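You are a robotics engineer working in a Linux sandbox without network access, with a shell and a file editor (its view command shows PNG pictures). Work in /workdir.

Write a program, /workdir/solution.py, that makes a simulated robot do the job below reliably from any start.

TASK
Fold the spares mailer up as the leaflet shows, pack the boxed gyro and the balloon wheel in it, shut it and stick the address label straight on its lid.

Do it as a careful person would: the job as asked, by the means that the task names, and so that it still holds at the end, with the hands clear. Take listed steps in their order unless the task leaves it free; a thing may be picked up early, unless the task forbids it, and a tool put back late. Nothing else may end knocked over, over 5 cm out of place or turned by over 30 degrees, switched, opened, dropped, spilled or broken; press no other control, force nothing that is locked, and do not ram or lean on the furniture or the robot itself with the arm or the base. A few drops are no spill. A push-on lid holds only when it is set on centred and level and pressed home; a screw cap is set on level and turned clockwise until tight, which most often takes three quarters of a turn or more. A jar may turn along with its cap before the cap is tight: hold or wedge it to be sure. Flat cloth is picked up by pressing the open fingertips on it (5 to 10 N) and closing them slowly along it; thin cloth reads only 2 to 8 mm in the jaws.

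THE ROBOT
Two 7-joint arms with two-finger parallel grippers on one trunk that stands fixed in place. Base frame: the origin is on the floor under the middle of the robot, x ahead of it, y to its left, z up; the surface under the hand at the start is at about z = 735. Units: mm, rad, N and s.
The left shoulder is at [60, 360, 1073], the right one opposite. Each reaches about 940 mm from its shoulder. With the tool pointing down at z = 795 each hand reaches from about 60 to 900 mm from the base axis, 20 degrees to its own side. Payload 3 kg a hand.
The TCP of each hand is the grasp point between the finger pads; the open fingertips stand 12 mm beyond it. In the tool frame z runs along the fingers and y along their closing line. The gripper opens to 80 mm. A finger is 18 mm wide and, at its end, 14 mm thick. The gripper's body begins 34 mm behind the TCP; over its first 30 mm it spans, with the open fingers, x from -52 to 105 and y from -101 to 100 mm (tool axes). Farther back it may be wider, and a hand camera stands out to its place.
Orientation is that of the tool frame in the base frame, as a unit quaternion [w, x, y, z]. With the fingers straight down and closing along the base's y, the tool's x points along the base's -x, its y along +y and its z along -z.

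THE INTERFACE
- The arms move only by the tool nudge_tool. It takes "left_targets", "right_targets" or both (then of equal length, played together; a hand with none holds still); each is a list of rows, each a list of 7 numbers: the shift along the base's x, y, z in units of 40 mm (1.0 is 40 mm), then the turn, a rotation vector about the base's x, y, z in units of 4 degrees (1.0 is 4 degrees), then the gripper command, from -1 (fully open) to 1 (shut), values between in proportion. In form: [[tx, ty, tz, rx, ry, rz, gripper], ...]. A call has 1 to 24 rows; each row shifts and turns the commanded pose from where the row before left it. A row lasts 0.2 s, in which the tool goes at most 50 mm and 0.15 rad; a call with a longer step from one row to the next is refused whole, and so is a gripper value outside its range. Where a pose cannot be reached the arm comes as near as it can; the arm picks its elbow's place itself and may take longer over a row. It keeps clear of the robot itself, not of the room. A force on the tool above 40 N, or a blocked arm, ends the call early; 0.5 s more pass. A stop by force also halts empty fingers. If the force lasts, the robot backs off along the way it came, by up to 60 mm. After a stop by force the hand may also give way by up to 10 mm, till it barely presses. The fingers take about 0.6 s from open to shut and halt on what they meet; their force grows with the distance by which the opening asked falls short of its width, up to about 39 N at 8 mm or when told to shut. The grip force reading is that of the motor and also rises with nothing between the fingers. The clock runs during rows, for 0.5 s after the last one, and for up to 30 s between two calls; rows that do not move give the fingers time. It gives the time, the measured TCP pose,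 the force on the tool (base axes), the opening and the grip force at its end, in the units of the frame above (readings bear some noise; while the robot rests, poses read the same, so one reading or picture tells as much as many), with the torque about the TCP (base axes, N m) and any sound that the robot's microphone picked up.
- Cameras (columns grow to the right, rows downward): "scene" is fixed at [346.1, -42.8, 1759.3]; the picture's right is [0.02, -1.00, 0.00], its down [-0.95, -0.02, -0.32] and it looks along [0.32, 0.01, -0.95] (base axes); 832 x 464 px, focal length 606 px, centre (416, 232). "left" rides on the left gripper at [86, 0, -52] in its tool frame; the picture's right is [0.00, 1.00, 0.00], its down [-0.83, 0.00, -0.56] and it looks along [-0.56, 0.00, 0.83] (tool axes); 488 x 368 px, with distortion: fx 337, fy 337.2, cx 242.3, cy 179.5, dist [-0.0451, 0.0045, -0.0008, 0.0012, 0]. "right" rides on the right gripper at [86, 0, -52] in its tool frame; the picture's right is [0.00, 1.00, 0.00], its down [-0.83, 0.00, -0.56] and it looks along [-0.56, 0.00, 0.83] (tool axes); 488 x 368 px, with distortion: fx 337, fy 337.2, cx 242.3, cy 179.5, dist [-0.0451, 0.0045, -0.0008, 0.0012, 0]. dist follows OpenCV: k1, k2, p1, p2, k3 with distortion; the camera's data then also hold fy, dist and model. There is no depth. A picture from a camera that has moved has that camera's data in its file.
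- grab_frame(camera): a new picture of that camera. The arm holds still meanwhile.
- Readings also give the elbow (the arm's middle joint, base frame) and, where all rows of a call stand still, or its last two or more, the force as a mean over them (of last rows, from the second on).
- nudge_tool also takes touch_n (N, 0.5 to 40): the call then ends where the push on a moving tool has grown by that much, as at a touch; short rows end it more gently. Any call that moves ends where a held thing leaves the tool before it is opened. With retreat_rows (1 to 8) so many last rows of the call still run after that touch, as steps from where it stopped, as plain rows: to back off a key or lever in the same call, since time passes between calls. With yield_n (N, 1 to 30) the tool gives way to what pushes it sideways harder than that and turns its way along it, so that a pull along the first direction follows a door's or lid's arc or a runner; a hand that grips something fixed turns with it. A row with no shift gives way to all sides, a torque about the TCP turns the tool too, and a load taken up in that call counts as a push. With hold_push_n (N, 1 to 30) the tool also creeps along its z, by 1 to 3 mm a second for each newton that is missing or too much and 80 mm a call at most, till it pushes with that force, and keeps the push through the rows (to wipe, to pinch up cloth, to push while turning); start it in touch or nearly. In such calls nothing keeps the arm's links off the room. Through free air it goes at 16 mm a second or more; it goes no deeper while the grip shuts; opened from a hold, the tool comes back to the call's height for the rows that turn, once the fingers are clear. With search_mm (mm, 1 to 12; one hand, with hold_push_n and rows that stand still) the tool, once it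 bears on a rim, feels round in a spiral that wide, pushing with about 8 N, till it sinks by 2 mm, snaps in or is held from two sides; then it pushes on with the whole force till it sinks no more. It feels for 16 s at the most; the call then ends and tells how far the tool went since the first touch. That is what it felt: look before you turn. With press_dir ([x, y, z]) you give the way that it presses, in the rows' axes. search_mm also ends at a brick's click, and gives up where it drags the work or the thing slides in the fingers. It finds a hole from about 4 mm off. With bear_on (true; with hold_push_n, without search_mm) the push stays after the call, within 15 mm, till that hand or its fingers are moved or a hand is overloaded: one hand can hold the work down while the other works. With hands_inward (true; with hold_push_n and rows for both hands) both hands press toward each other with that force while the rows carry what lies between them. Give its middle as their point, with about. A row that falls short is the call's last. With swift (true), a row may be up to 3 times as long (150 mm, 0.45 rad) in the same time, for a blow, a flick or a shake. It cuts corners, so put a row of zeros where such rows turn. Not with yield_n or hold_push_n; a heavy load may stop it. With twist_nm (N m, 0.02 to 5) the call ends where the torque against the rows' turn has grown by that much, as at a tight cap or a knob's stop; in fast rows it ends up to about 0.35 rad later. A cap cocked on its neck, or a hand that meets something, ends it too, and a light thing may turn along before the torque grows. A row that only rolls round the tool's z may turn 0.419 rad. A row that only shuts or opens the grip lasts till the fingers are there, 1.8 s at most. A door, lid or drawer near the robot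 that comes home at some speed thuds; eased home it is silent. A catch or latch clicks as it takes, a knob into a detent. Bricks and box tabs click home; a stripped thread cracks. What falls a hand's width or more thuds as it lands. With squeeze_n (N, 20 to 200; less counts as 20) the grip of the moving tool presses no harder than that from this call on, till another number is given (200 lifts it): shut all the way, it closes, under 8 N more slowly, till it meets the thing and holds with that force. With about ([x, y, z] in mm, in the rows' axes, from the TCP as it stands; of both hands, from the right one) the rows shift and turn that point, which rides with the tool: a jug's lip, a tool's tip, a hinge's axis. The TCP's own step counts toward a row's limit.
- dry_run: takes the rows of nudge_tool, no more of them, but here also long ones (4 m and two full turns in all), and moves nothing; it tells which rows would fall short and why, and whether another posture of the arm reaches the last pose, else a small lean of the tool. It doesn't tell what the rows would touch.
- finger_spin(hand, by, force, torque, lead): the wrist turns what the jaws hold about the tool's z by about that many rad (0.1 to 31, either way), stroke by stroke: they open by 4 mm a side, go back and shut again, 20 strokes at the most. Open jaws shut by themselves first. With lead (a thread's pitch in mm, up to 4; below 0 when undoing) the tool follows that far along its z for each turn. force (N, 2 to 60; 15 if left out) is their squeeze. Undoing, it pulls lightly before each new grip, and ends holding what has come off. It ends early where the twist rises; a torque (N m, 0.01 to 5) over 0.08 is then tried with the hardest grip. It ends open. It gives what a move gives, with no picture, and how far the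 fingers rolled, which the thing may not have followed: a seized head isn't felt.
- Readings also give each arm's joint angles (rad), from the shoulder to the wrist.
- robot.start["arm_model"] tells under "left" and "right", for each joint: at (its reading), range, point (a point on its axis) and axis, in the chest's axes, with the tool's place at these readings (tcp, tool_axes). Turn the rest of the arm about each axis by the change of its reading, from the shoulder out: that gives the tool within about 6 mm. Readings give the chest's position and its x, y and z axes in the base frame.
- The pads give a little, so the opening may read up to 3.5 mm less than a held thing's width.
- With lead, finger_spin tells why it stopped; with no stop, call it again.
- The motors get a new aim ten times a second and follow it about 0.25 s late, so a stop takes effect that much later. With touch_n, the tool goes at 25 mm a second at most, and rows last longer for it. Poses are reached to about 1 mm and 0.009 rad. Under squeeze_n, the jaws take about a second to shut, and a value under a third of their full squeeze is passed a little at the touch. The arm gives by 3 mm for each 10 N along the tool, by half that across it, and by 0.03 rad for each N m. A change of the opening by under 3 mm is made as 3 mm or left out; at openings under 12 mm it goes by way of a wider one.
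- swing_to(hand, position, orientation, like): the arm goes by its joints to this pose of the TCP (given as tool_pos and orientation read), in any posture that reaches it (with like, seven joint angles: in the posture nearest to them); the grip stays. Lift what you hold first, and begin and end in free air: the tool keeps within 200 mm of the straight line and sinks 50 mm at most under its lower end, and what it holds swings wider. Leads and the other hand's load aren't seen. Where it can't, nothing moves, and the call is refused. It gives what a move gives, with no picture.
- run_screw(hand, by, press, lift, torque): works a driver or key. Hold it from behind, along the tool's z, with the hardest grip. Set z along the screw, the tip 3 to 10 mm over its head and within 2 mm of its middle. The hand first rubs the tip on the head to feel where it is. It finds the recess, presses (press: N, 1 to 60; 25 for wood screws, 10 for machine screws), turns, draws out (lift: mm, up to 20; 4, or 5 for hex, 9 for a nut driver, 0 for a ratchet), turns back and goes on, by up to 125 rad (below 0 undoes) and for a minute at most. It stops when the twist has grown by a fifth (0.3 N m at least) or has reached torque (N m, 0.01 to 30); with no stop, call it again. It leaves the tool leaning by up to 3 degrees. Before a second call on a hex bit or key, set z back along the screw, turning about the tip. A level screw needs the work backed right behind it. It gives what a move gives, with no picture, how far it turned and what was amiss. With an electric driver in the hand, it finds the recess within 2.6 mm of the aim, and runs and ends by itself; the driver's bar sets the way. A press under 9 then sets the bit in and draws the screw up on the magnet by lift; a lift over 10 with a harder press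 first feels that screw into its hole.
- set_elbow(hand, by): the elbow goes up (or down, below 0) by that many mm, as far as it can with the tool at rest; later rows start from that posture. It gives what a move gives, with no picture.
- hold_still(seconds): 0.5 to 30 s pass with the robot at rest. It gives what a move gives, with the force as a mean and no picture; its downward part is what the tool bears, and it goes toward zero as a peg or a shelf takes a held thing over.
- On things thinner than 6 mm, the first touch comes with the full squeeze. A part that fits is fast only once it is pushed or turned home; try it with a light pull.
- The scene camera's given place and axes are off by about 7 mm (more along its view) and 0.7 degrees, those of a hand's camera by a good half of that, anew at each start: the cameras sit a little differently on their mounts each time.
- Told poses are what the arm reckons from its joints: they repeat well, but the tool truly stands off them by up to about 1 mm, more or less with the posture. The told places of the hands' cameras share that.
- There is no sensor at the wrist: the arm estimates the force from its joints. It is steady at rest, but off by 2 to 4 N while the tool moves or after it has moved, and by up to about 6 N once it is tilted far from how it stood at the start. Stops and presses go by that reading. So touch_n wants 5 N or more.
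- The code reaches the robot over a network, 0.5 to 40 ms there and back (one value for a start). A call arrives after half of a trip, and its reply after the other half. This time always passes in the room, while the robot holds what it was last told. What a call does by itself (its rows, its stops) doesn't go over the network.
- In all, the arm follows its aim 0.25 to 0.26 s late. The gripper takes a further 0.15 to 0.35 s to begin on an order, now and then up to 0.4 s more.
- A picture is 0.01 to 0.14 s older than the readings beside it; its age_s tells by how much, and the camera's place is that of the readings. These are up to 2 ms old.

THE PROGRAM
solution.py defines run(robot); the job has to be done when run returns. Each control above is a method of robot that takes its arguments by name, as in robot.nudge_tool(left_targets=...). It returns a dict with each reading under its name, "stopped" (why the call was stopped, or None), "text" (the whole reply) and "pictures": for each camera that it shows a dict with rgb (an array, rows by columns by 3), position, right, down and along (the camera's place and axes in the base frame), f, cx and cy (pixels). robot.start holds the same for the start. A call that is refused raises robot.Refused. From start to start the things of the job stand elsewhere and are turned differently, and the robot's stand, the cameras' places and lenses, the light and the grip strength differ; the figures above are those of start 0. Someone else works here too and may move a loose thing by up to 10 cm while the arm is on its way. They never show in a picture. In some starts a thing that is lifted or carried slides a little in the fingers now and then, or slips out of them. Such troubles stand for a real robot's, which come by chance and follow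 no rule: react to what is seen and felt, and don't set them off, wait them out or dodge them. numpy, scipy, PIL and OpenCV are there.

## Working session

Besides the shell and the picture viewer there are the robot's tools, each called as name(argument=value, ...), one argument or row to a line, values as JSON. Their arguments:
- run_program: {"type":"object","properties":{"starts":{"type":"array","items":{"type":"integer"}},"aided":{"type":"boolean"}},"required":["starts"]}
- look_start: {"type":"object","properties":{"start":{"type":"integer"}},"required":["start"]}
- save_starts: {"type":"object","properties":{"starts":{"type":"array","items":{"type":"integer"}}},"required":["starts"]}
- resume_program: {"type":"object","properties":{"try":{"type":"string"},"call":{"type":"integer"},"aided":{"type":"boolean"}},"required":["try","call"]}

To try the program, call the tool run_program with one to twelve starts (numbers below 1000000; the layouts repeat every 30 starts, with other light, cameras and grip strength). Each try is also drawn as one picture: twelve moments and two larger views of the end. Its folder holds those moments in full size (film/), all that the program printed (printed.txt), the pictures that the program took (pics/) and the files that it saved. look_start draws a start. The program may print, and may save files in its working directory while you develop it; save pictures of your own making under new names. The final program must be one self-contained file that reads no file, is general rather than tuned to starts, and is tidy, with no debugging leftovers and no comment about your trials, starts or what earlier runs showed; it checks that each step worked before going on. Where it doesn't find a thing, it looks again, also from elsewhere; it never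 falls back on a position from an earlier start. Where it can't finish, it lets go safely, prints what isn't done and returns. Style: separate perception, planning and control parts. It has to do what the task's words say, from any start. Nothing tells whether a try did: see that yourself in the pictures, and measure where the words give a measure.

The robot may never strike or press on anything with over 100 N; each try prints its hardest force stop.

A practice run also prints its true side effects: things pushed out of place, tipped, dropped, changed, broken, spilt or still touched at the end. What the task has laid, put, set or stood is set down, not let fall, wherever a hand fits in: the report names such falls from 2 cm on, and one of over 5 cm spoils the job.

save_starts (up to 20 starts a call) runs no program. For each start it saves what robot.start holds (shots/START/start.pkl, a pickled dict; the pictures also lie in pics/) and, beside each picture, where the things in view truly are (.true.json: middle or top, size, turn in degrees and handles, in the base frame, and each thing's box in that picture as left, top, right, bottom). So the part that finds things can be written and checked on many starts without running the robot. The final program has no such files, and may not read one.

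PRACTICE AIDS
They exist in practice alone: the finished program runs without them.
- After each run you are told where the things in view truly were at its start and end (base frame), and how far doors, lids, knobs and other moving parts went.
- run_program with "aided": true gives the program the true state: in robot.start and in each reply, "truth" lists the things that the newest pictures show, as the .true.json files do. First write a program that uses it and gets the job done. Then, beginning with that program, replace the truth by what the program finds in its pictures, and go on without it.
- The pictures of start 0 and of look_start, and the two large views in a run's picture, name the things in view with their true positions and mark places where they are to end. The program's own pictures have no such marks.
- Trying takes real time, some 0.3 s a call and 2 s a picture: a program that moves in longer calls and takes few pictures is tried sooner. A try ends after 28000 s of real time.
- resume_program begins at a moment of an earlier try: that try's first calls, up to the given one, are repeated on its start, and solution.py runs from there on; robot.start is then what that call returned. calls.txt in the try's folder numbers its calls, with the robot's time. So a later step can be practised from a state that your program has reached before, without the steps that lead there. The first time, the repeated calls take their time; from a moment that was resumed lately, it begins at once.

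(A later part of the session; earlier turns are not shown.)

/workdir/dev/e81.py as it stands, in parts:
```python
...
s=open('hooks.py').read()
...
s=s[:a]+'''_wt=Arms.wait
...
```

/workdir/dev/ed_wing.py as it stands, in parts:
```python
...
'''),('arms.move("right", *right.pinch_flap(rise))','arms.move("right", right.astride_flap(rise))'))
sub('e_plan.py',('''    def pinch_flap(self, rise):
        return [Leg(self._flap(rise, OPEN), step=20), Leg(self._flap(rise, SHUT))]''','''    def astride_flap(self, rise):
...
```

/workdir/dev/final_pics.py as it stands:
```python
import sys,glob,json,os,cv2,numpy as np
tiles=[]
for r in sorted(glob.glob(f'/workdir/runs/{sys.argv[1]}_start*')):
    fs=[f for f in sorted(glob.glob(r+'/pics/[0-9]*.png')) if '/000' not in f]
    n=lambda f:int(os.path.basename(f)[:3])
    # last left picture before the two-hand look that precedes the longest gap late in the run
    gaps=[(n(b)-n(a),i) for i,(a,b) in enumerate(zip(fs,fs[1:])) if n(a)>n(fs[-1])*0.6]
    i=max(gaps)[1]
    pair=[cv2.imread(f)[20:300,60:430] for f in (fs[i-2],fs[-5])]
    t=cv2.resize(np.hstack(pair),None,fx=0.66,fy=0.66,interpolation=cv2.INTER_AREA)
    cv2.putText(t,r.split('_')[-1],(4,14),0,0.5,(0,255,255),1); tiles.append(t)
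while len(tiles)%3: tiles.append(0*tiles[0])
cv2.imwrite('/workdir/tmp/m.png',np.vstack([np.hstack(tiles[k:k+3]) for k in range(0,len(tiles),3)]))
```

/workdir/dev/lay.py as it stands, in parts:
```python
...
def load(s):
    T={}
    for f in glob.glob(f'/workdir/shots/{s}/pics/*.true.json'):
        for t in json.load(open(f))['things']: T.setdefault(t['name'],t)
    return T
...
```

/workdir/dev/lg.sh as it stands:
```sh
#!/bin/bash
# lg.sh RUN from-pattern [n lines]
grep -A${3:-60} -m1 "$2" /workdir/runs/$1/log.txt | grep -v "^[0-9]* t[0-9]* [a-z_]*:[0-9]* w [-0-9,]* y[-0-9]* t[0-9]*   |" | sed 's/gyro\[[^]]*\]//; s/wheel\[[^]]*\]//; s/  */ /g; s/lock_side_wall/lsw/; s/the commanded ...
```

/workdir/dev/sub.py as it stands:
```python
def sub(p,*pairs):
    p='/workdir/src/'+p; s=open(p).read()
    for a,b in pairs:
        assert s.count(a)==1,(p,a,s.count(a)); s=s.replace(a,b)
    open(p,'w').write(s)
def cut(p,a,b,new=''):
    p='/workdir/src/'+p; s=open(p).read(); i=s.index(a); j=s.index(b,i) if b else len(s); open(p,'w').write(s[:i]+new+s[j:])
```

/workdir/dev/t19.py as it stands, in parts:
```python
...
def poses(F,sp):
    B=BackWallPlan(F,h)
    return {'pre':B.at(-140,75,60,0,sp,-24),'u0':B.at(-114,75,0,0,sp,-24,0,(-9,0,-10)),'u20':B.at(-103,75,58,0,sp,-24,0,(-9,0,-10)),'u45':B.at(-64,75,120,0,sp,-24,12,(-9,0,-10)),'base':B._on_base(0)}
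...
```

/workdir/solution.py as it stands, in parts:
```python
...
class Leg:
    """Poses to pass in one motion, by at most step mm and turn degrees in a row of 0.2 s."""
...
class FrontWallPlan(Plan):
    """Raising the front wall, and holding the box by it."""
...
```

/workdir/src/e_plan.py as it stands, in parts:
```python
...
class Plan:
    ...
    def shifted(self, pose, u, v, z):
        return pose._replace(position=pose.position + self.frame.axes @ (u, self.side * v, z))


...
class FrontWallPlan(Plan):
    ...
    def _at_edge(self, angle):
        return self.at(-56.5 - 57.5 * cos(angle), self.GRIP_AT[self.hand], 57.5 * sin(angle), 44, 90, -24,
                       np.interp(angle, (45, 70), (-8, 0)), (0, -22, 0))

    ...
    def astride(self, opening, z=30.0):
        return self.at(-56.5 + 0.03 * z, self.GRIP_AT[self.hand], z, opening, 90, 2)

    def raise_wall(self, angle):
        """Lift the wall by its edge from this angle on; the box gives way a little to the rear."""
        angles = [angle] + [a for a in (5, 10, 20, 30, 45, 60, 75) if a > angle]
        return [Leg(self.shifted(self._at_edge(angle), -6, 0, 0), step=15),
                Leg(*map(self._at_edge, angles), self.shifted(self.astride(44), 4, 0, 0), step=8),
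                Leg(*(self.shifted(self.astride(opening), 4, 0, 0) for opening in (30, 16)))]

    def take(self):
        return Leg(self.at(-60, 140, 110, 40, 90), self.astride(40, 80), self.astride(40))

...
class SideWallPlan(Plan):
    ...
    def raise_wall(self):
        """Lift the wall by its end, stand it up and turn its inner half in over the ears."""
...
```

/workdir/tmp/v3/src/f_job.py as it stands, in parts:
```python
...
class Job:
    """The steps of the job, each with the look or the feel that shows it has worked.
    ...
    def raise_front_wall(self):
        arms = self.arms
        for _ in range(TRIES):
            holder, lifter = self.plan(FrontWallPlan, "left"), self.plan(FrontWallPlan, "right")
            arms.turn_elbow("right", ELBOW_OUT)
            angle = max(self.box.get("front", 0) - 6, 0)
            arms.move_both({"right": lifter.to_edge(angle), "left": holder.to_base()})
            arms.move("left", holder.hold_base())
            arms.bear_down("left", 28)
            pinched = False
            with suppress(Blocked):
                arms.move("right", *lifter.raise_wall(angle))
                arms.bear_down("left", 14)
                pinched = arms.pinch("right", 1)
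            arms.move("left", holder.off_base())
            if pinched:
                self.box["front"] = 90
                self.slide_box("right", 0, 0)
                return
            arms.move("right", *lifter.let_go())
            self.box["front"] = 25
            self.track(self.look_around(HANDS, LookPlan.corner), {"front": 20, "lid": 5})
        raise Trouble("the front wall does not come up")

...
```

```bash
cd /workdir && sed -n 1,247p src/d_control.py
```

```text
# ------------------------------------------------------------------- control

class Slipped(Trouble):
    """What a hand carried has left its fingers."""


class Blocked(Trouble):
    """A move ended early because the hand met something."""


class Pose(NamedTuple):
    position: np.ndarray
    axes: np.ndarray
    opening: float


class Leg:
    """Poses to pass in one motion, by at most step mm and turn degrees in a row of 0.2 s."""

    def __init__(self, *poses, step=45.0, turn=8.0):
        self.poses, self.step, self.turn = poses, step, turn

    def rows_between(self, a, b):
        turn = math.degrees(Rotation.from_matrix(b.axes @ a.axes.T).magnitude())
        shift = np.linalg.norm(b.position - a.position)
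        return max(1, math.ceil(shift / self.step), math.ceil(turn / self.turn))


OPEN, SHUT = 80.0, 0.0
GENTLE = 1.7
STIFFNESS = 3.0


def between(a, b, count):
    turning = Slerp([0, 1], Rotation.from_matrix([a.axes, b.axes]))
    return [Pose(a.position + (b.position - a.position) * share, turning(share).as_matrix(), b.opening)
            for share in np.arange(1, count + 1) / count]


class Linkage:
    """One arm's joints. Its swivel is how far the elbow is turned outward from straight up."""

    def __init__(self, start, hand):
        self.model, self.side = start["arm_model"][hand], SIDE[hand]
        self.chest = Frame(start["chest position"], np.array(start["chest axes"]).T)

    def forward(self, joints):
        """The tool's frame, the swivel and the elbow's place at these joint angles."""
        model, link, points = self.model, self.chest, []
        for point, axis, change in zip(np.array(model["point"]), np.array(model["axis"]),
                                       np.subtract(joints, model["at"])):
            points.append(link.point(point))
            link = link.hinged(point, Rotation.from_rotvec(axis * change).as_matrix())
        to_elbow, to_wrist = points[3] - points[1], points[5] - points[1]
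        to_wrist /= np.linalg.norm(to_wrist)
        left = np.cross((0, 0, 1), to_wrist)
        swivel = math.atan2(self.side * to_elbow @ left, to_elbow @ np.cross(to_wrist, left))
        return link.moved(model["tcp"], np.array(model["tool_axes"]).T), math.degrees(swivel), points[3]

    def posture(self, pose, swivel):
        """The joint angles that reach a pose with this swivel."""
        def errors(joints):
            tool, reached, _ = self.forward(joints)
            return [*(tool.origin - pose.position) / 300, math.radians(reached - swivel),
                    *Rotation.from_matrix(tool.axes @ pose.axes.T).as_rotvec()]

        low, high = np.array(self.model["range"]).T
        low[[1, 5]] = 0
        seeds = [(-swivel / 80, 0.7, swivel / 50, 2.1, -swivel / 50, 0.8, roll) for roll in (1.0, -0.5, -2.0)]
        return min((least_squares(errors, seed, bounds=(low, high), max_nfev=40) for seed in seeds),
                   key=lambda result: result.cost).x


class Arms:
    """Moves the hands through poses and keeps track of where each one is told to be."""

    ROWS_IN_A_CALL = 24
    JOLTS = 2

    def __init__(self, robot):
        self.robot, self.reading, self.clicks = robot, robot.start, 0
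        self.aim = {hand: self.reached(hand) for hand in HANDS}
        self.linkages = {hand: Linkage(robot.start, hand) for hand in HANDS}

    def reached(self, hand):
        w, x, y, z = self.reading[f"{hand}_orientation"]
        return Pose(np.array(self.reading[f"{hand}_tool_pos"], float),
                    Rotation.from_quat([x, y, z, w]).as_matrix(), self.width(hand))

    def width(self, hand):
        return float(self.reading[f"{hand}_gripper_width"])

    def force(self, hand):
        return float(np.linalg.norm(self.reading[f"{hand}_wrist_force"]))

    def swivel(self, hand):
        return self.linkages[hand].forward(self.reading[f"{hand}_joint angles"])[1]

    def wait(self, seconds):
        self._call(self.robot.hold_still, seconds=seconds)

    def shoot(self, camera):
        return self.robot.grab_frame(camera=camera)["pictures"][camera]

    def move(self, hand, *legs, **options):
        for leg in legs:
            self.move_both({hand: leg}, **options)

    def move_both(self, legs, carrying=False, **options):
        """Run one leg for each hand named; they pass their poses at the same moments.

        Card meets a finger with a jolt now and then, which stops the arm. The leg then goes on gently.
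        """
        paths, count, jolts_left = self._paths(legs), self.ROWS_IN_A_CALL, self.JOLTS
        while any(paths.values()):
            why = self._play({hand: path[:count] for hand, path in paths.items()}, options)
            if not why:
                paths = {hand: path[count:] for hand, path in paths.items()}
                continue
            if "left the tool" in why:
                if carrying:
                    raise Slipped("it slipped out of the fingers")
            elif "touch_n" in options and "blocked" not in why:
                return
            elif "force" in why and jolts_left:
                jolts_left -= 1
            else:
                raise Blocked(why.split(";")[0])
            row = re.search(r"row (\d+)", why)
            done = int(row.group(1)) - 1 if row else count
            paths = {hand: path[min(done, len(path) - 1):] for hand, path in paths.items()}
            eased = self._paths({hand: Leg(*path[:2], step=GENTLE) for hand, path in paths.items()})
            paths = {hand: eased[hand] + path[2:] for hand, path in paths.items()}

    def grip(self, hand, opening, **options):
        self.move(hand, Leg(self.aim[hand]._replace(opening=opening)), **options)

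    def pinch(self, hand, layers, slack=1.5):
        """Shut the jaws, and tell whether they hold so many layers of card.

        They are slow against springy card and may halt early on it, so they get time and new runs.
        """
        def gap():
            return self.width(hand) - layers * CARD

        for again in (False, True, True):
            if again:
                self.grip(hand, self.width(hand) + 6)
            self.grip(hand, SHUT)
            for _ in range(4):
                if gap() < 1.5:
                    return gap() > -2.3
                self.wait(1)
        return gap() < slack

    def lift(self, hand, height):
        pose = self.aim[hand]
        self.move(hand, Leg(pose._replace(position=np.maximum(pose.position, (-np.inf, -np.inf, height))), step=20))

    def turn_elbow(self, hand, swivel):
        """With the tool at rest, raise or lower an elbow that is already turned outward."""
        linkage = self.linkages[hand]
        _, now, elbow = linkage.forward(self.reading[f"{hand}_joint angles"])
        _, _, wanted = linkage.forward(linkage.posture(self.aim[hand], swivel))
        if now > 5 and abs(swivel - now) > 6:
            self._call(self.robot.set_elbow, hand=hand, by=float(wanted[2] - elbow[2]))
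            self._settle(hand)

    def bear_down(self, hand, force):
        """Lower or ease a hand that rests on the work until it presses with about this force."""
        for _ in range(5):
            missing = force - self.reading[f"{hand}_wrist_force"][2]
            if abs(missing) < 3:
                return
            pose, sink = self.aim[hand], np.clip(missing / STIFFNESS, -6, 4)
            self.move(hand, Leg(pose._replace(position=pose.position - (0, 0, sink)), step=GENTLE))

    def swing(self, hand, pose, swivel):
        """Go to a pose in free air by the joints."""
        posture = self.linkages[hand].posture(pose, swivel).tolist()
        x, y, z, w = Rotation.from_matrix(pose.axes).as_quat().tolist()
        self._call(self.robot.swing_to, hand=hand, position=pose.position.tolist(),
                   orientation=[w, x, y, z], like=posture)
        self._settle(hand)

    def _settle(self, hand):
        self._take_over(hand)
        if self.reading["stopped"]:
            raise Trouble(f"the {hand} arm {self.reading['stopped'].split(';')[0]}")

    def _call(self, control, **arguments):
        try:
            self.reading = control(**arguments)
        except self.robot.Refused as refusal:
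            raise Trouble(f"a move was refused: {refusal}") from refusal
        self.clicks += sum(line.count("click") for line in self.reading["text"].splitlines()
                           if line.startswith("heard"))

    def _take_over(self, hand):
        self.aim[hand] = self.reached(hand)._replace(opening=self.aim[hand].opening)

    def _rows(self, hand, poses):
        rows = []
        for a, b in zip([self.aim[hand]] + poses, poses):
            turn = np.degrees(Rotation.from_matrix(b.axes @ a.axes.T).as_rotvec())
            rows.append([*((b.position - a.position) / 40).tolist(), *(turn / 4).tolist(),
                         float(np.clip(1 - b.opening / 40, -1, 1))])
        return rows

    def _paths(self, legs):
        """The pose of each row, for each hand."""
        paths = {hand: [self.aim[hand]] for hand in legs}
        for poses in zip(*(leg.poses for leg in legs.values())):
            targets = dict(zip(legs, poses))
            count = max(legs[hand].rows_between(paths[hand][-1], targets[hand]) for hand in legs)
            for hand, path in paths.items():
                path += between(path[-1], targets[hand], count)
        return {hand: path[1:] for hand, path in paths.items()}

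    def _play(self, paths, options):
        """Make one call; returns why it was stopped, or None."""
        rows = {f"{hand}_targets": self._rows(hand, poses) for hand, poses in paths.items()}
        self._call(self.robot.nudge_tool, **rows, **options)
        self.aim.update({hand: poses[-1] for hand, poses in paths.items()})
        why = self.reading["stopped"]
        if why:
            resting = {hand: self.aim[hand] for hand in HANDS if hand not in paths}
            for hand in HANDS:
                self._take_over(hand)
            self._resume_holding(resting)
        else:
            self._check_arrival(paths)
        return why

    def _resume_holding(self, resting):
        """A stop relaxes both arms, so a hand that was holding the work down has to press again."""
        for hand, pose in resting.items():
            if np.linalg.norm(pose.position - self.aim[hand].position) > 1.5:
                self.move(hand, Leg(pose, step=GENTLE))

    def _check_arrival(self, hands):
        for hand in hands:
            if np.linalg.norm(self.reached(hand).position - self.aim[hand].position) > 28:
                self._take_over(hand)
                raise Trouble(f"the {hand} hand fell short of its pose")
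```

```bash
cd /workdir && grep -n -B1 -A8 "BOARD =\|def board_\|BOARD_" src/a_base.py src/b_percep.py | head -50; cat dev/sub.py
python3 build.py resume 093_start6112 "front wall" "taking it in the left hand"
cat >> solution.py <<'EOF'
_rw=FrontWallPlan.raise_wall
def _rw2(s,angle):
    L=_rw(s,angle)
    return [L[0]]+[Leg(p,step=8) for p in L[1].poses]+[L[2]]
FrontWallPlan.raise_wall=_rw2
TRIES=1
EOF
```

```text
src/a_base.py-28-
src/a_base.py:29:BOARD_Z = 747.0
src/a_base.py-30-CARD = 3.0
src/a_base.py:31:CARD_Z = BOARD_Z + CARD / 2
src/a_base.py-32-HALF_BASE = 56.5
src/a_base.py-33-WALL = 57.5
src/a_base.py-34-LID = 110.0
src/a_base.py-35-LABEL_Z = 822.0 - CARD_Z
src/a_base.py-36-
src/a_base.py-37-
src/a_base.py-38-def sin(degrees):
src/a_base.py-39-    return math.sin(math.radians(degrees))
--
src/a_base.py-208-MAILER = Mailer()
src/a_base.py:209:BOARD = Solid("board", rectangle(394, 894), -1.6, -1.5, "dark", range(-8, 9, 2), 12.0)
src/a_base.py-210-GYRO = Solid("boxed gyro", rectangle(45, 75), -1.5, 15.5, "blue", range(-90, 90, 10))
src/a_base.py-211-WHEEL = Solid("balloon wheel", circle(12.5), 14.9, 15.0, "yellow", [0])
src/a_base.py-212-LABEL = Solid("address label", rectangle(90, 66), -0.1, 0.0, "white", range(-30, 31, 5))
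def sub(p,*pairs):
    p='/workdir/src/'+p; s=open(p).read()
    for a,b in pairs:
        assert s.count(a)==1,(p,a,s.count(a)); s=s.replace(a,b)
    open(p,'w').write(s)
def cut(p,a,b,new=''):
    p='/workdir/src/'+p; s=open(p).read(); i=s.index(a); j=s.index(b,i) if b else len(s); open(p,'w').write(s[:i]+new+s[j:])
resume raising the front wall call 76
```

resume_program(
  try="093_start6112",
  call=76,
  aided=true,
)

```text
start 6112: the program ran to its end; ended at 164 s after 30 calls; force stops 2, the hardest at 40 N; side effects: none; picture: runs/094_start6112/film.png
truly, at the start (base frame, mm): spares mailer middle [576.0, -51.0, 748.0], turned -94.0 degrees; boxed gyro middle [706.0, 244.0, 755.0], turned -164.0 degrees; spares mailer inside top [580.0, -51.0, 750.0], turned -94.0 degrees; balloon wheel middle [593.0, 257.0, 755.0], turned -117.0 degrees; address label middle [652.0, -355.0, 822.0], turned -89.0 degrees; spares mailer right wall top middle [565.0, -210.0, 748.0], turned to -0.0 degrees (shut 90.0, open 0.0); spares mailer right outer wall middle [567.0, -178.0, 748.0], turned to 0.0 degrees (shut 90.0, open 0.0); spares mailer right inner wall middle [563.0, -242.0, 748.0], turned to -0.0 degrees (shut 90.0, open 0.0); spares mailer right back ear middle [652.0, -176.0, 748.0], turned to 0.0 degrees (shut 90.0, open 0.0); spares mailer right front ear middle [484.0, -164.0, 748.0], turned to -0.0 degrees (shut 90.0, open 0.0); label feeder middle [690.0, -354.0, 784.0], turned -89.0 degrees; spares mailer right lid wing middle [738.0, -170.0, 748.0], turned to 0.0 degrees (shut 90.0, open 0.0); spares mailer back wall middle [661.0, -56.0, 748.0], turned to -0.0 degrees (shut 90.0, open 0.0); spares mailer left inner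 wall middle [589.0, 141.0, 748.0], turned to -0.0 degrees (shut 90.0, open 0.0); spares mailer front wall middle [491.0, -45.0, 748.0], turned to 0.0 degrees (shut 90.0, open 0.0); spares mailer left wall top middle [587.0, 109.0, 748.0], turned to -0.0 degrees (shut 90.0, open 0.0)
truly, at the end (base frame, mm): spares mailer middle [532.0, -20.0, 748.0], turned -86.0 degrees; boxed gyro middle [706.0, 244.0, 755.0], turned -164.0 degrees; spares mailer inside top [536.0, -19.0, 750.0], turned -86.0 degrees; balloon wheel middle [593.0, 257.0, 755.0], turned -117.0 degrees; address label middle [652.0, -355.0, 822.0], turned -89.0 degrees; spares mailer left lid wing middle [604.0, 94.0, 858.0], turned to 1.4 degrees (shut 90.0, open 0.0); spares mailer right lid wing middle [620.0, -122.0, 858.0], turned to 0.0 degrees (shut 90.0, open 0.0); spares mailer tuck flap middle [645.0, -12.0, 930.0], turned to -1.3 degrees (shut 90.0, open 0.0); spares mailer left back ear middle [592.0, 102.0, 776.0], turned to -26.9 degrees (shut 90.0, open 0.0); spares mailer right inner wall middle [546.0, -211.0, 749.0], turned to 0.1 degrees (shut 90.0, open 0.0); spares mailer left inner wall middle [519.0, 172.0, 749.0], turned to 0.0 degrees (shut 90.0, open 0.0); spares mailer right wall top middle [544.0, -179.0, 749.0], turned to -0.1 degrees (shut 90.0, open 0.0); spares mailer left wall top middle [521.0, 140.0, 749.0], turned to 0.3 degrees (shut 90.0, open 0.0); spares mailer right back ear middle [611.0, -130.0, 776.0], turned to -32.5 degrees (shut 90.0, open 0.0); spares mailer lid middle [612.0, -14.0, 857.0], turned to -22.4 degrees (shut 90.0, open 0.0); spares mailer right outer wall middle [541.0, -147.0, 749.0], turned to 0.0 degrees (shut 90.0, open 0.0)
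truly, parts that move: spares mailer right wall top turns from 90 (shut) to 0 (open) degrees: -0 at the start, -0.1 to -0 on the way, -0.1 at the end; spares mailer right outer wall turns from 90 (shut) to 0 (open) degrees: 0 at the start, 0 to 0.1 on the way, 0 at the end; spares mailer right inner wall turns from 90 (shut) to 0 (open) degrees: -0 at the start, -0 to 0.1 on the way, 0.1 at the end; spares mailer right back ear turns from 90 (shut) to 0 (open) degrees: 0 at the start, -32.5 to 0.1 on the way, -32.5 at the end; spares mailer right front ear turns from 90 (shut) to 0 (open) degrees: -0 at the start, -0 to -0 on the way, 0 at the end; spares mailer right lid wing turns from 90 (shut) to 0 (open) degrees: 0 at the start, 0 to 0 on the way, 0 at the end; spares mailer back wall turns from 90 (shut) to 0 (open) degrees: -0 at the start, -0 to 155.1 on the way, 88.6 at the end; spares mailer left inner wall turns from 90 (shut) to 0 (open) degrees: -0 at the start, -0 to 0.1 on the way, 0 at the end
Stopped while raising the front wall: the front wall does not come up.
Not done: raising the front wall, taking it in the left hand, folding the right ears, locking the right wall, taking it in the right hand, folding the left ears, locking the left wall, letting go of the tray, packing the gyro, packing the wheel, creasing the left wing, creasing the right wing, bending the tuck flap, shutting the lid, peeling the label, sticking the label on
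```

```bash
cd /workdir; dev/lg.sh 094_start6112 "== raising the front wall" 20 200; python3 - <<'EOF'
import pickle,glob,numpy as np
D=pickle.load(open(glob.glob('/workdir/runs/094_start6112/**/dev.pkl',recursive=True)[0],'rb'))
for c in D['calls'][:15]: print(c['n'],c['where'],np.round(c['right_tool_pos'],1),c['right_wrist_force'],c['left_wrist_force'])
EOF
sed -n 215,260p src/f_job.py
```

```text
== raising the front wall after call 76
77 t132 raise_front_wall:6 lr 529,-19,748 y3 t0 B=89 LBe=-27 label[652, -355, 822, 1, 0] | l[-1,-1,1] w79 s10 r[0,0,2] w44 s53 
78 t134 raise_front_wall:7 l 529,-19,748 y3 t0 | l[-5,3,15] w79 s11 r[1,0,2] w44 
79 t136 raise_front_wall:8 l 529,-19,748 y3 t0 | l[-8,5,25] w79 s11 r[0,0,2] w44 
80 t136 raise_front_wall:8 l 529,-19,748 y3 t0 | l[-9,6,27] w79 s11 r[1,0,2] w44 
81 t137 raise_front_wall:11 r 529,-19,748 y3 t0 | l[-9,5,27] w79 r[2,0,2] w44 s54 
82 t138 raise_front_wall:11 r 529,-19,748 y3 t0 | l[-9,6,27] w79 r[0,0,1] w44 s53 
83 t139 raise_front_wall:11 r 530,-20,748 y3 t0 F=4 | l[-8,5,27] w79 r[-1,0,-1] w44 s53 
84 t139 raise_front_wall:11 r 530,-20,748 y3 t0 F=6 | l[-7,4,26] w79 r[-1,0,-2] w44 s53 
85 t140 raise_front_wall:11 r 532,-20,748 y4 t0 F=12 | l[-4,2,24] w79 r[-2,-1,-4] w44 s53 
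86 t141 raise_front_wall:11 r 533,-20,748 y4 t0 F=0 | l[-3,1,24] w80 r[0,0,0] w44 s53 
87 t142 raise_front_wall:11 r 533,-20,748 y4 t0 | l[-4,1,25] w80 r[1,0,0] w44 s52 
88 t143 raise_front_wall:11 r 533,-20,748 y4 t0 | l[-4,2,25] w80 r[1,0,0] w44 s53 
89 t144 raise_front_wall:11 r 533,-20,748 y4 t0 | l[-3,1,24] w80 r[0,1,0] w44 s55 
90 t145 raise_front_wall:11 r 533,-20,748 y4 t0 | l[-3,1,24] w80 r[2,1,1] w44 s62 
91 t147 raise_front_wall:11 r 533,-20,748 y4 t0 | l[-3,1,24] w80 r[2,0,0] w16 s62 
92 t148 raise_front_wall:12 l 533,-20,748 y4 t0 | l[1,-2,16] w80 s11 r[2,0,0] w16 
93 t149 raise_front_wall:13 r 533,-20,748 y4 t0 | l[1,-2,16] w80 r[1,0,0] w0 s62 
94 t151 raise_front_wall:14 l 532,-20,748 y4 t0 RBe=-32 | l[0,-1,0] w79 s5 r[2,0,0] w0 
95 t153 raise_front_wall:19 r 532,-20,748 y4 t0 | l[0,-1,0] w79 r[2,0,0] w40 s62 
96 t154 raise_front_wall:19 r 532,-20,748 y4 t0 | l[0,-1,0] w79 r[1,-1,-1] w40 s62 
77 raise_front_wall:6 [429.  -90.1 778.6] [0.2, -0.3, 1.7] [-1.2, -0.7, 0.8]
78 raise_front_wall:7 [428.9 -90.3 778.6] [0.6, 0.0, 1.7] [-5.0, 2.9, 14.7]
79 raise_front_wall:8 [428.8 -90.3 778.8] [0.5, 0.0, 1.7] [-8.3, 5.1, 24.6]
80 raise_front_wall:8 [428.7 -90.3 778.8] [0.6, -0.1, 1.7] [-9.2, 5.7, 27.2]
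81 raise_front_wall:11 [430.5 -90.5 758.4] [1.7, 0.0, 1.7] [-9.0, 5.3, 27.2]
82 raise_front_wall:11 [436.5 -90.2 758.7] [0.5, 0.4, 1.0] [-8.8, 5.6, 27.2]
83 raise_front_wall:11 [437.6 -90.3 763.3] [-0.9, 0.1, -0.9] [-8.1, 4.6, 26.6]
84 raise_front_wall:11 [437.7 -90.6 768.2] [-1.2, 0.3, -1.6] [-6.6, 3.8, 25.5]
85 raise_front_wall:11 [439.7 -90.1 777.2] [-2.4, -1.1, -4.1] [-4.5, 2.2, 24.4]
86 raise_front_wall:11 [444.8 -90.3 787.1] [0.1, -0.2, -0.3] [-3.2, 1.4, 24.0]
87 raise_front_wall:11 [453.8 -89.5 799.4] [0.8, 0.4, 0.4] [-3.7, 1.0, 24.7]
88 raise_front_wall:11 [466.1 -89.9 808.9] [1.2, -0.3, 0.5] [-3.5, 2.5, 25.0]
89 raise_front_wall:11 [480.  -89.5 814.5] [0.5, 0.7, 0.2] [-3.2, 0.7, 23.9]
90 raise_front_wall:11 [479.8 -89.6 791.6] [1.6, 0.8, 1.0] [-3.0, 0.9, 23.5]
91 raise_front_wall:11 [479.9 -89.2 792.1] [1.5, 0.5, 0.5] [-2.9, 1.1, 24.0]

    def hand_over(self, hand):
        self.arms.move(hand, self.plan(FrontWallPlan, hand).take())
        if not self.arms.pinch(hand, 1):
            raise Trouble("the front wall is not between the fingers")
        self.arms.move(OTHER[hand], *self.plan(FrontWallPlan, OTHER[hand]).let_go())

    def hold_for_right_side(self):
        self.hand_over("left")
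        self.slide_box("left", 0, 0)

    def hold_for_left_side(self):
        """The left wrist stays bent without the elbow going far out if the box stands farther off."""
        self.arms.turn_elbow("right", ELBOW_OUT)
        self.hand_over("right")
        x, y, _ = self.station.origin
        self.slide_box("right", np.clip(np.interp(y, (-150, 0), (640, 680)) - x, 0, 150), -80)
        if self.arms.swivel("left") < 8:
            self.swing_elbow("left", ELBOW_UP)

    def fold_ears(self, hand):
        arms = self.arms
        self.track(self.look_around([hand], LookPlan.beside, LookPlan.corner), {"lid": 5, "back": 2})
        ears = {f"{hand} back ear": SideWallPlan.back_ear, f"{hand} front ear": SideWallPlan.front_ear}
        standing_out = list(ears)
        for _ in range(TRIES):
            plan = self.plan(SideWallPlan, hand)
            arms.turn_elbow(hand, {"left": ELBOW_UP, "right": ELBOW_OUT}[hand])
            try:
                if f"{hand} back ear" in standing_out:
                    arms.move(hand, *plan.hook_back_ear())
                arms.turn_elbow(hand, {"left": ELBOW_MIDWAY, "right": ELBOW_OUT}[hand])
                for ear in standing_out:
                    fold, leave = ears[ear](plan)
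                    arms.move(hand, *fold)
                    arms.wait(6)
                    arms.move(hand, *leave)
                arms.move(hand, *plan.right_back_wall())
            except Blocked:
                arms.move(hand, plan.away_from(arms.aim[hand]))
                arms.bear_down(OTHER[hand], HOLDING_FORCE)
            self.box.update({"back": 90, **dict.fromkeys(ears, 93)})
            views = self.look_around([hand], LookPlan.corner)
            self.track(views, reach=6)
            standing_out = [ear for ear in ears if not folded_in(self.box, ear, views)]
            if not standing_out:
```

```bash
cd /workdir/dev && python3 - <<'EOF'
from sub import *
cut('e_plan.py','    def raise_wall(self, angle):','    def take(self):','''    def raise_wall(self, angle, give):
        """Lift the wall by its edge from this angle on, following the box as it gives way to the rear."""
        angles = [angle] + [a for a in (5, 10, 20, 30, 45, 60, 75) if a > angle]
        arc = [self.shifted(self._at_edge(a), np.interp(a - angle, (0, 10), (1, give)), 0, 0) for a in angles]
        upright = [self.shifted(self.astride(opening), give + 2, 0, 0) for opening in (44, 30, 16)]
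        return [Leg(self.shifted(self._at_edge(angle), -6, 0, 0), step=15), Leg(*arc, upright[0], step=8),
                Leg(*upright[1:])]

''')
sub('f_job.py',('''        for _ in range(TRIES):
            holder, lifter =''','''        for give in (4, 6, 8):
            holder, lifter ='''),('lifter.raise_wall(angle)','lifter.raise_wall(angle, give)'))
EOF
cd /workdir; cat > tmp/exp.sh <<'EOF'
python3 build.py resume 093_start6112 "front wall" "taking it in the left hand"
cat >> solution.py <<EOT
_rw=FrontWallPlan.raise_wall
def _rw2(s,angle,give):
    L=_rw(s,angle,give)
    return [L[0],Leg(*L[1].poses[:3],step=8),Leg(*L[1].poses[3:4],step=8),Leg(*L[1].poses[4:5],step=8),Leg(*L[1].poses[5:],step=8),L[2]]
FrontWallPlan.raise_wall=_rw2
_rf=Job.raise_front_wall
def _rf2(s):
    s.box['x']+=$1; _rf(s)
Job.raise_front_wall=_rf2
EOT
EOF
bash tmp/exp.sh -2.5
```

```text
resume raising the front wall call 76
```

resume_program(
  try="093_start6112",
  call=76,
  aided=true,
)

```text
start 6112: the program ran to its end; ended at 160 s after 21 calls; force stops 1, the hardest at 40 N; side effects: none; picture: runs/095_start6112/film.png
truly, at the start (base frame, mm): spares mailer middle [576.0, -51.0, 748.0], turned -94.0 degrees; boxed gyro middle [706.0, 244.0, 755.0], turned -164.0 degrees; spares mailer inside top [580.0, -51.0, 750.0], turned -94.0 degrees; balloon wheel middle [593.0, 257.0, 755.0], turned -117.0 degrees; address label middle [652.0, -355.0, 822.0], turned -89.0 degrees; spares mailer right wall top middle [565.0, -210.0, 748.0], turned to -0.0 degrees (shut 90.0, open 0.0); spares mailer right outer wall middle [567.0, -178.0, 748.0], turned to 0.0 degrees (shut 90.0, open 0.0); spares mailer right inner wall middle [563.0, -242.0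, 748.0], turned to -0.0 degrees (shut 90.0, open 0.0); spares mailer right back ear middle [652.0, -176.0, 748.0], turned to 0.0 degrees (shut 90.0, open 0.0); spares mailer right front ear middle [484.0, -164.0, 748.0], turned to -0.0 degrees (shut 90.0, open 0.0); label feeder middle [690.0, -354.0, 784.0], turned -89.0 degrees; spares mailer right lid wing middle [738.0, -170.0, 748.0], turned to 0.0 degrees (shut 90.0, open 0.0); spares mailer back wall middle [661.0, -56.0, 748.0], turned to -0.0 degrees (shut 90.0, open 0.0); spares mailer left inner wall middle [589.0, 141.0, 748.0], turned to -0.0 degrees (shut 90.0, open 0.0); spares mailer front wall middle [491.0, -45.0, 748.0], turned to 0.0 degrees (shut 90.0, open 0.0); spares mailer left wall top middle [587.0, 109.0, 748.0], turned to -0.0 degrees (shut 90.0, open 0.0)
truly, at the end (base frame, mm): spares mailer middle [539.0, -14.0, 748.0], turned -87.0 degrees; boxed gyro middle [706.0, 244.0, 755.0], turned -164.0 degrees; spares mailer inside top [543.0, -14.0, 750.0], turned -87.0 degrees; balloon wheel middle [593.0, 257.0, 755.0], turned -117.0 degrees; address label middle [652.0, -355.0, 822.0], turned -89.0 degrees; spares mailer left lid wing middle [621.0, 99.0, 856.0], turned to 1.4 degrees (shut 90.0, open 0.0); spares mailer right lid wing middle [633.0, -118.0, 856.0], turned to 0.0 degrees (shut 90.0, open 0.0); spares mailer tuck flap middle [665.0, -7.0, 925.0], turned to -1.3 degrees (shut 90.0, open 0.0); spares mailer lid middle [627.0, -9.0, 855.0], turned to -22.4 degrees (shut 90.0, open 0.0); spares mailer left front ear middle [460.0, 102.0, 771.0], turned to 0.0 degrees (shut 90.0, open 0.0); spares mailer right front ear middle [472.0, -137.0, 771.0], turned to 0.0 degrees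 (shut 90.0, open 0.0); spares mailer front wall middle [465.0, -18.0, 771.0], turned to 52.9 degrees (shut 90.0, open 0.0); spares mailer left wall top middle [531.0, 146.0, 749.0], turned to 0.4 degrees (shut 90.0, open 0.0); spares mailer left inner wall middle [529.0, 177.0, 749.0], turned to 0.0 degrees (shut 90.0, open 0.0); spares mailer left back ear middle [603.0, 107.0, 775.0], turned to -26.9 degrees (shut 90.0, open 0.0); spares mailer left outer wall middle [532.0, 113.0, 749.0], turned to 0.0 degrees (shut 90.0, open 0.0)
truly, parts that move: spares mailer right wall top turns from 90 (shut) to 0 (open) degrees: -0 at the start, -0.1 to -0 on the way, -0.1 at the end; spares mailer right outer wall turns from 90 (shut) to 0 (open) degrees: 0 at the start, 0 to 0.1 on the way, 0 at the end; spares mailer right inner wall turns from 90 (shut) to 0 (open) degrees: -0 at the start, -0 to 0.1 on the way, 0.1 at the end; spares mailer right back ear turns from 90 (shut) to 0 (open) degrees: 0 at the start, -32.5 to 0 on the way, -32.5 at the end; spares mailer right front ear turns from 90 (shut) to 0 (open) degrees: -0 at the start, -0 to -0 on the way, 0 at the end; spares mailer right lid wing turns from 90 (shut) to 0 (open) degrees: 0 at the start, 0 to 0 on the way, 0 at the end; spares mailer back wall turns from 90 (shut) to 0 (open) degrees: -0 at the start, -0 to 89.3 on the way, 85 at the end; spares mailer left inner wall turns from 90 (shut) to 0 (open) degrees: -0 at the start, -0 to -0 on the way, 0 at the end
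Stopped while taking it in the left hand: dev stop.
Not done: taking it in the left hand, folding the right ears, locking the right wall, taking it in the right hand, folding the left ears, locking the left wall, letting go of the tray, packing the gyro, packing the wheel, creasing the left wing, creasing the right wing, bending the tuck flap, shutting the lid, peeling the label, sticking the label on
```

```bash
cd /workdir; dev/lg.sh 095_start6112 "== raising the front wall" 18 200; bash tmp/exp.sh 3.5
```

```text
== raising the front wall after call 76
77 t133 raise_front_wall:6 lr 529,-19,748 y3 t0 B=89 LBe=-27 label[652, -355, 822, 1, 0] | l[-1,0,0] w79 s10 r[0,0,2] w44 s53 
78 t134 raise_front_wall:7 l 529,-19,748 y3 t0 | l[-5,3,16] w79 s11 r[0,0,2] w44 
79 t136 raise_front_wall:8 l 529,-19,748 y3 t0 | l[-8,5,25] w79 s11 r[0,0,2] w44 
80 t136 raise_front_wall:11 r 529,-19,748 y3 t0 | l[-8,5,26] w79 r[0,0,2] w44 s53 
81 t138 raise_front_wall:11 r 530,-20,748 y3 t0 F=8 | l[-6,3,24] w79 r[-2,-3,-2] w44 s53 
82 t139 raise_front_wall:11 r 532,-20,748 y4 t0 F=14 | l[-3,2,23] w79 r[-4,-2,-4] w44 s53 
83 t140 raise_front_wall:11 r 533,-20,749 y4 t0 F=22 | l[-2,1,22] w79 r[-4,-3,-5] w45 s53 
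84 t142 raise_front_wall:11 r 534,-20,748 y5 t0 F=63 | l[0,-1,21] w79 r[-3,0,4] w44 s62 
85 t144 raise_front_wall:11 r 534,-20,748 y5 t0 F=76 | l[0,-1,21] w79 r[-2,0,2] w17 s62 
86 t144 raise_front_wall:12 l 534,-20,748 y5 t0 | l[2,-2,16] w79 s11 r[-2,0,2] w17 
87 t145 raise_front_wall:13 r 531,-21,749 y3 t0 F=91 | l[0,-1,0] w79 r[2,1,1] w3 s62 STOP stopped in row 1 (left hand): the force on the tool passed its limit at 40 N (the readings are from after the 
88 t147 raise_front_wall:13 l 531,-21,748 y3 t0 | l[1,-4,18] w79 s11 r[2,1,0] w3 
89 t148 raise_front_wall:13 r 531,-21,748 y3 t0 | l[0,-5,18] w79 r[1,2,3] w3 s62 
90 t150 raise_front_wall:14 l 531,-22,748 y3 t0 B=87 RBe=-32 | l[1,0,-1] w79 s5 r[2,0,6] w3 
91 t151 raise_front_wall:17 r 527,-15,748 y0 t0 | l[1,-1,0] w79 r[3,-2,3] w3 s61 
92 t152 raise_front_wall:17 r 527,-15,748 y0 t0 | l[1,-1,0] w79 r[2,-1,9] w3 s61 
93 t153 raise_front_wall:17 r 527,-15,748 y0 t0 | l[1,-1,-1] w79 r[0,-4,17] w3 s61 
94 t154 give_up:4 l 527,-15,748 y0 t0 | l[1,-1,0] w79 s5 r[0,-4,17] w3 
resume raising the front wall call 76
```

resume_program(
  try="093_start6112",
  call=76,
  aided=true,
)

```text
start 6112: the program ran to its end; ended at 158 s after 19 calls; force stops 0; side effects: none; picture: runs/096_start6112/film.png
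truly, at the start (base frame, mm): spares mailer middle [576.0, -51.0, 748.0], turned -94.0 degrees; boxed gyro middle [706.0, 244.0, 755.0], turned -164.0 degrees; spares mailer inside top [580.0, -51.0, 750.0], turned -94.0 degrees; balloon wheel middle [593.0, 257.0, 755.0], turned -117.0 degrees; address label middle [652.0, -355.0, 822.0], turned -89.0 degrees; spares mailer right wall top middle [565.0, -210.0, 748.0], turned to -0.0 degrees (shut 90.0, open 0.0); spares mailer right outer wall middle [567.0, -178.0, 748.0], turned to 0.0 degrees (shut 90.0, open 0.0); spares mailer right inner wall middle [563.0, -242.0, 748.0], turned to -0.0 degrees (shut 90.0, open 0.0); spares mailer right back ear middle [652.0, -176.0, 748.0], turned to 0.0 degrees (shut 90.0, open 0.0); spares mailer right front ear middle [484.0, -164.0, 748.0], turned to -0.0 degrees (shut 90.0, open 0.0); label feeder middle [690.0, -354.0, 784.0], turned -89.0 degrees; spares mailer right lid wing middle [738.0, -170.0, 748.0], turned to 0.0 degrees (shut 90.0, open 0.0); spares mailer back wall middle [661.0, -56.0, 748.0], turned to -0.0 degrees (shut 90.0, open 0.0); spares mailer left inner wall middle [589.0, 141.0, 748.0], turned to -0.0 degrees (shut 90.0, open 0.0); spares mailer front wall middle [491.0, -45.0, 748.0], turned to 0.0 degrees (shut 90.0, open 0.0); spares mailer left wall top middle [587.0, 109.0, 748.0], turned to -0.0 degrees (shut 90.0, open 0.0)
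truly, at the end (base frame, mm): spares mailer middle [539.0, -13.0, 748.0], turned -87.0 degrees; boxed gyro middle [706.0, 244.0, 755.0], turned -164.0 degrees; spares mailer inside top [543.0, -12.0, 750.0], turned -87.0 degrees; balloon wheel middle [593.0, 257.0, 755.0], turned -117.0 degrees; address label middle [652.0, -355.0, 822.0], turned -89.0 degrees; spares mailer left lid wing middle [620.0, 100.0, 856.0], turned to 1.4 degrees (shut 90.0, open 0.0); spares mailer tuck flap middle [663.0, -6.0, 926.0], turned to -1.3 degrees (shut 90.0, open 0.0); spares mailer right lid wing middle [632.0, -116.0, 856.0], turned to 0.0 degrees (shut 90.0, open 0.0); spares mailer lid middle [626.0, -8.0, 855.0], turned to -22.3 degrees (shut 90.0, open 0.0); spares mailer right front ear middle [472.0, -136.0, 770.0], turned to 0.0 degrees (shut 90.0, open 0.0); spares mailer left front ear middle [459.0, 103.0, 770.0], turned to 0.0 degrees (shut 90.0, open 0.0); spares mailer front wall middle [465.0, -17.0, 771.0], turned to 52.4 degrees (shut 90.0, open 0.0); spares mailer left back ear middle [602.0, 108.0, 775.0], turned to -26.9 degrees (shut 90.0, open 0.0); spares mailer left wall top middle [530.0, 147.0, 749.0], turned to 0.3 degrees (shut 90.0, open 0.0); spares mailer left inner wall middle [528.0, 179.0, 749.0], turned to 0.0 degrees (shut 90.0, open 0.0); spares mailer left outer wall middle [532.0, 115.0, 749.0], turned to 0.1 degrees (shut 90.0, open 0.0)
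truly, parts that move: spares mailer right wall top turns from 90 (shut) to 0 (open) degrees: -0 at the start, -0.1 to -0 on the way, -0.1 at the end; spares mailer right outer wall turns from 90 (shut) to 0 (open) degrees: 0 at the start, 0 to 0.1 on the way, -0 at the end; spares mailer right inner wall turns from 90 (shut) to 0 (open) degrees: -0 at the start, -0 to 0.1 on the way, 0.1 at the end; spares mailer right back ear turns from 90 (shut) to 0 (open) degrees: 0 at the start, -32.5 to 0 on the way, -32.5 at the end; spares mailer right front ear turns from 90 (shut) to 0 (open) degrees: -0 at the start, -0 to -0 on the way, 0 at the end; spares mailer right lid wing turns from 90 (shut) to 0 (open) degrees: 0 at the start, 0 to 0 on the way, 0 at the end; spares mailer back wall turns from 90 (shut) to 0 (open) degrees: -0 at the start, -0 to 89.3 on the way, 85.8 at the end; spares mailer left inner wall turns from 90 (shut) to 0 (open) degrees: -0 at the start, -0 to -0 on the way, 0 at the end
Stopped while taking it in the left hand: dev stop.
Not done: taking it in the left hand, folding the right ears, locking the right wall, taking it in the right hand, folding the left ears, locking the left wall, letting go of the tray, packing the gyro, packing the wheel, creasing the left wing, creasing the right wing, bending the tuck flap, shutting the lid, peeling the label, sticking the label on
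```

```bash
cd /workdir; dev/lg.sh 096_start6112 "== raising the front wall" 18 200
```

```text
== raising the front wall after call 76
77 t132 raise_front_wall:6 lr 529,-19,748 y3 t0 B=89 LBe=-27 label[652, -355, 822, 1, 0] | l[-1,-1,1] w79 s10 r[0,0,2] w44 s53 
78 t134 raise_front_wall:7 l 529,-19,748 y3 t0 | l[-5,3,15] w79 s10 r[0,0,2] w44 
79 t136 raise_front_wall:8 l 529,-19,748 y3 t0 | l[-9,5,25] w79 s10 r[0,0,2] w44 
80 t136 raise_front_wall:11 r 529,-19,748 y3 t0 | l[-8,5,25] w79 r[1,-1,2] w44 s54 
81 t138 raise_front_wall:11 r 533,-20,748 y4 t0 F=10 | l[-2,2,22] w80 r[-4,-3,-3] w45 s53 
82 t138 raise_front_wall:11 r 534,-20,749 y4 t0 F=17 | l[-2,2,21] w80 r[-4,-3,-4] w45 s53 
83 t139 raise_front_wall:11 r 534,-20,749 y5 t0 F=28 | l[0,1,20] w80 r[-5,-2,-4] w45 s53 
84 t142 raise_front_wall:11 r 535,-20,748 y5 t0 F=68 | l[0,1,21] w79 r[-1,0,1] w44 s62 
85 t143 raise_front_wall:11 r 535,-20,748 y5 t0 F=82 | l[0,1,21] w79 r[-2,0,2] w16 s62 
86 t144 raise_front_wall:12 l 535,-20,748 y5 t0 | l[1,-1,16] w79 s10 r[-2,0,2] w16 
87 t146 raise_front_wall:13 r 535,-20,748 y5 t0 F=91 | l[1,-2,16] w79 r[-1,3,1] w3 s62 
88 t148 raise_front_wall:14 l 538,-21,749 y3 t0 B=88 RBe=-32 | l[0,0,1] w79 s5 r[1,0,2] w3 
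89 t149 raise_front_wall:17 r 527,-14,749 y1 t0 | l[0,0,1] w79 r[1,0,1] w3 s61 
90 t150 raise_front_wall:17 r 527,-14,748 y1 t0 | l[0,0,1] w79 r[0,-2,6] w3 s61 
91 t151 raise_front_wall:17 r 527,-14,748 y1 t0 | l[0,0,1] w79 r[-1,-3,14] w3 s61 
92 t151 give_up:4 l 527,-14,748 y1 t0 | l[0,0,1] w79 s5 r[-1,-3,14] w3 
93 t153 give_up:5 l 527,-14,748 y1 t0 lid=-22 | l[0,0,0] w79 s-5 r[-1,-3,14] w3 
94 t155 give_up:4 r 538,-12,750 y3 t1 B=86 F=54 | l[0,0,0] w79 r[1,0,0] w43 s61 
```

```bash
cd /workdir; for f in $(grep -l "place_blank:6" runs/0[789]*/log.txt); do echo "$(echo $f | cut -d/ -f2): $(grep 'place_blank:6 ' $f | sed 's/  */ /g' | awk '{h=$4; for(i=1;i<=NF;i++) if (substr($i,1,2)==h"[") printf "%s%s ", $i, (index($0,"STOP")?"STOP":"")}')"; done | tail -24; grep -h STOP runs/0[89]*/log.txt runs/07[89]*/log.txt | grep "force" | awk '{print $3}' | sort | uniq -c
mkdir -p tmp/skip; sed -i "s/^for r in sorted(glob.glob(f'\/workdir\/runs\/{sys.argv\[1\]}_start\*')):/for r in [r for r in sorted(glob.glob(f'\/workdir\/runs\/{sys.argv[1]}_start*')) if 'Stopped' not in open(r+'\/printed.txt').read()]:/" dev/final_pics.py; python3 dev/final_pics.py 092
```

```text
093_start112: r[-1,-1,0] r[-2,-4,4] r[-1,-4,4] r[0,0,0] 
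093_start142: r[0,0,1] r[-1,-6,4] r[1,-3,3] r[0,-2,0] 
093_start6112: r[0,-1,1] r[1,-1,0]STOP r[0,-5,3] r[0,-2,0]STOP r[0,-4,3] r[1,0,-1] 
093_start82: r[1,1,0] r[-2,-4,5] r[-1,0,1]STOP r[0,-3,2] r[1,1,-1] 
      1 lock_side_wall:9
      1 pack:10
      3 place_blank:6
      1 raise_front_wall:11
      2 raise_front_wall:13
      1 shut_lid:6
```

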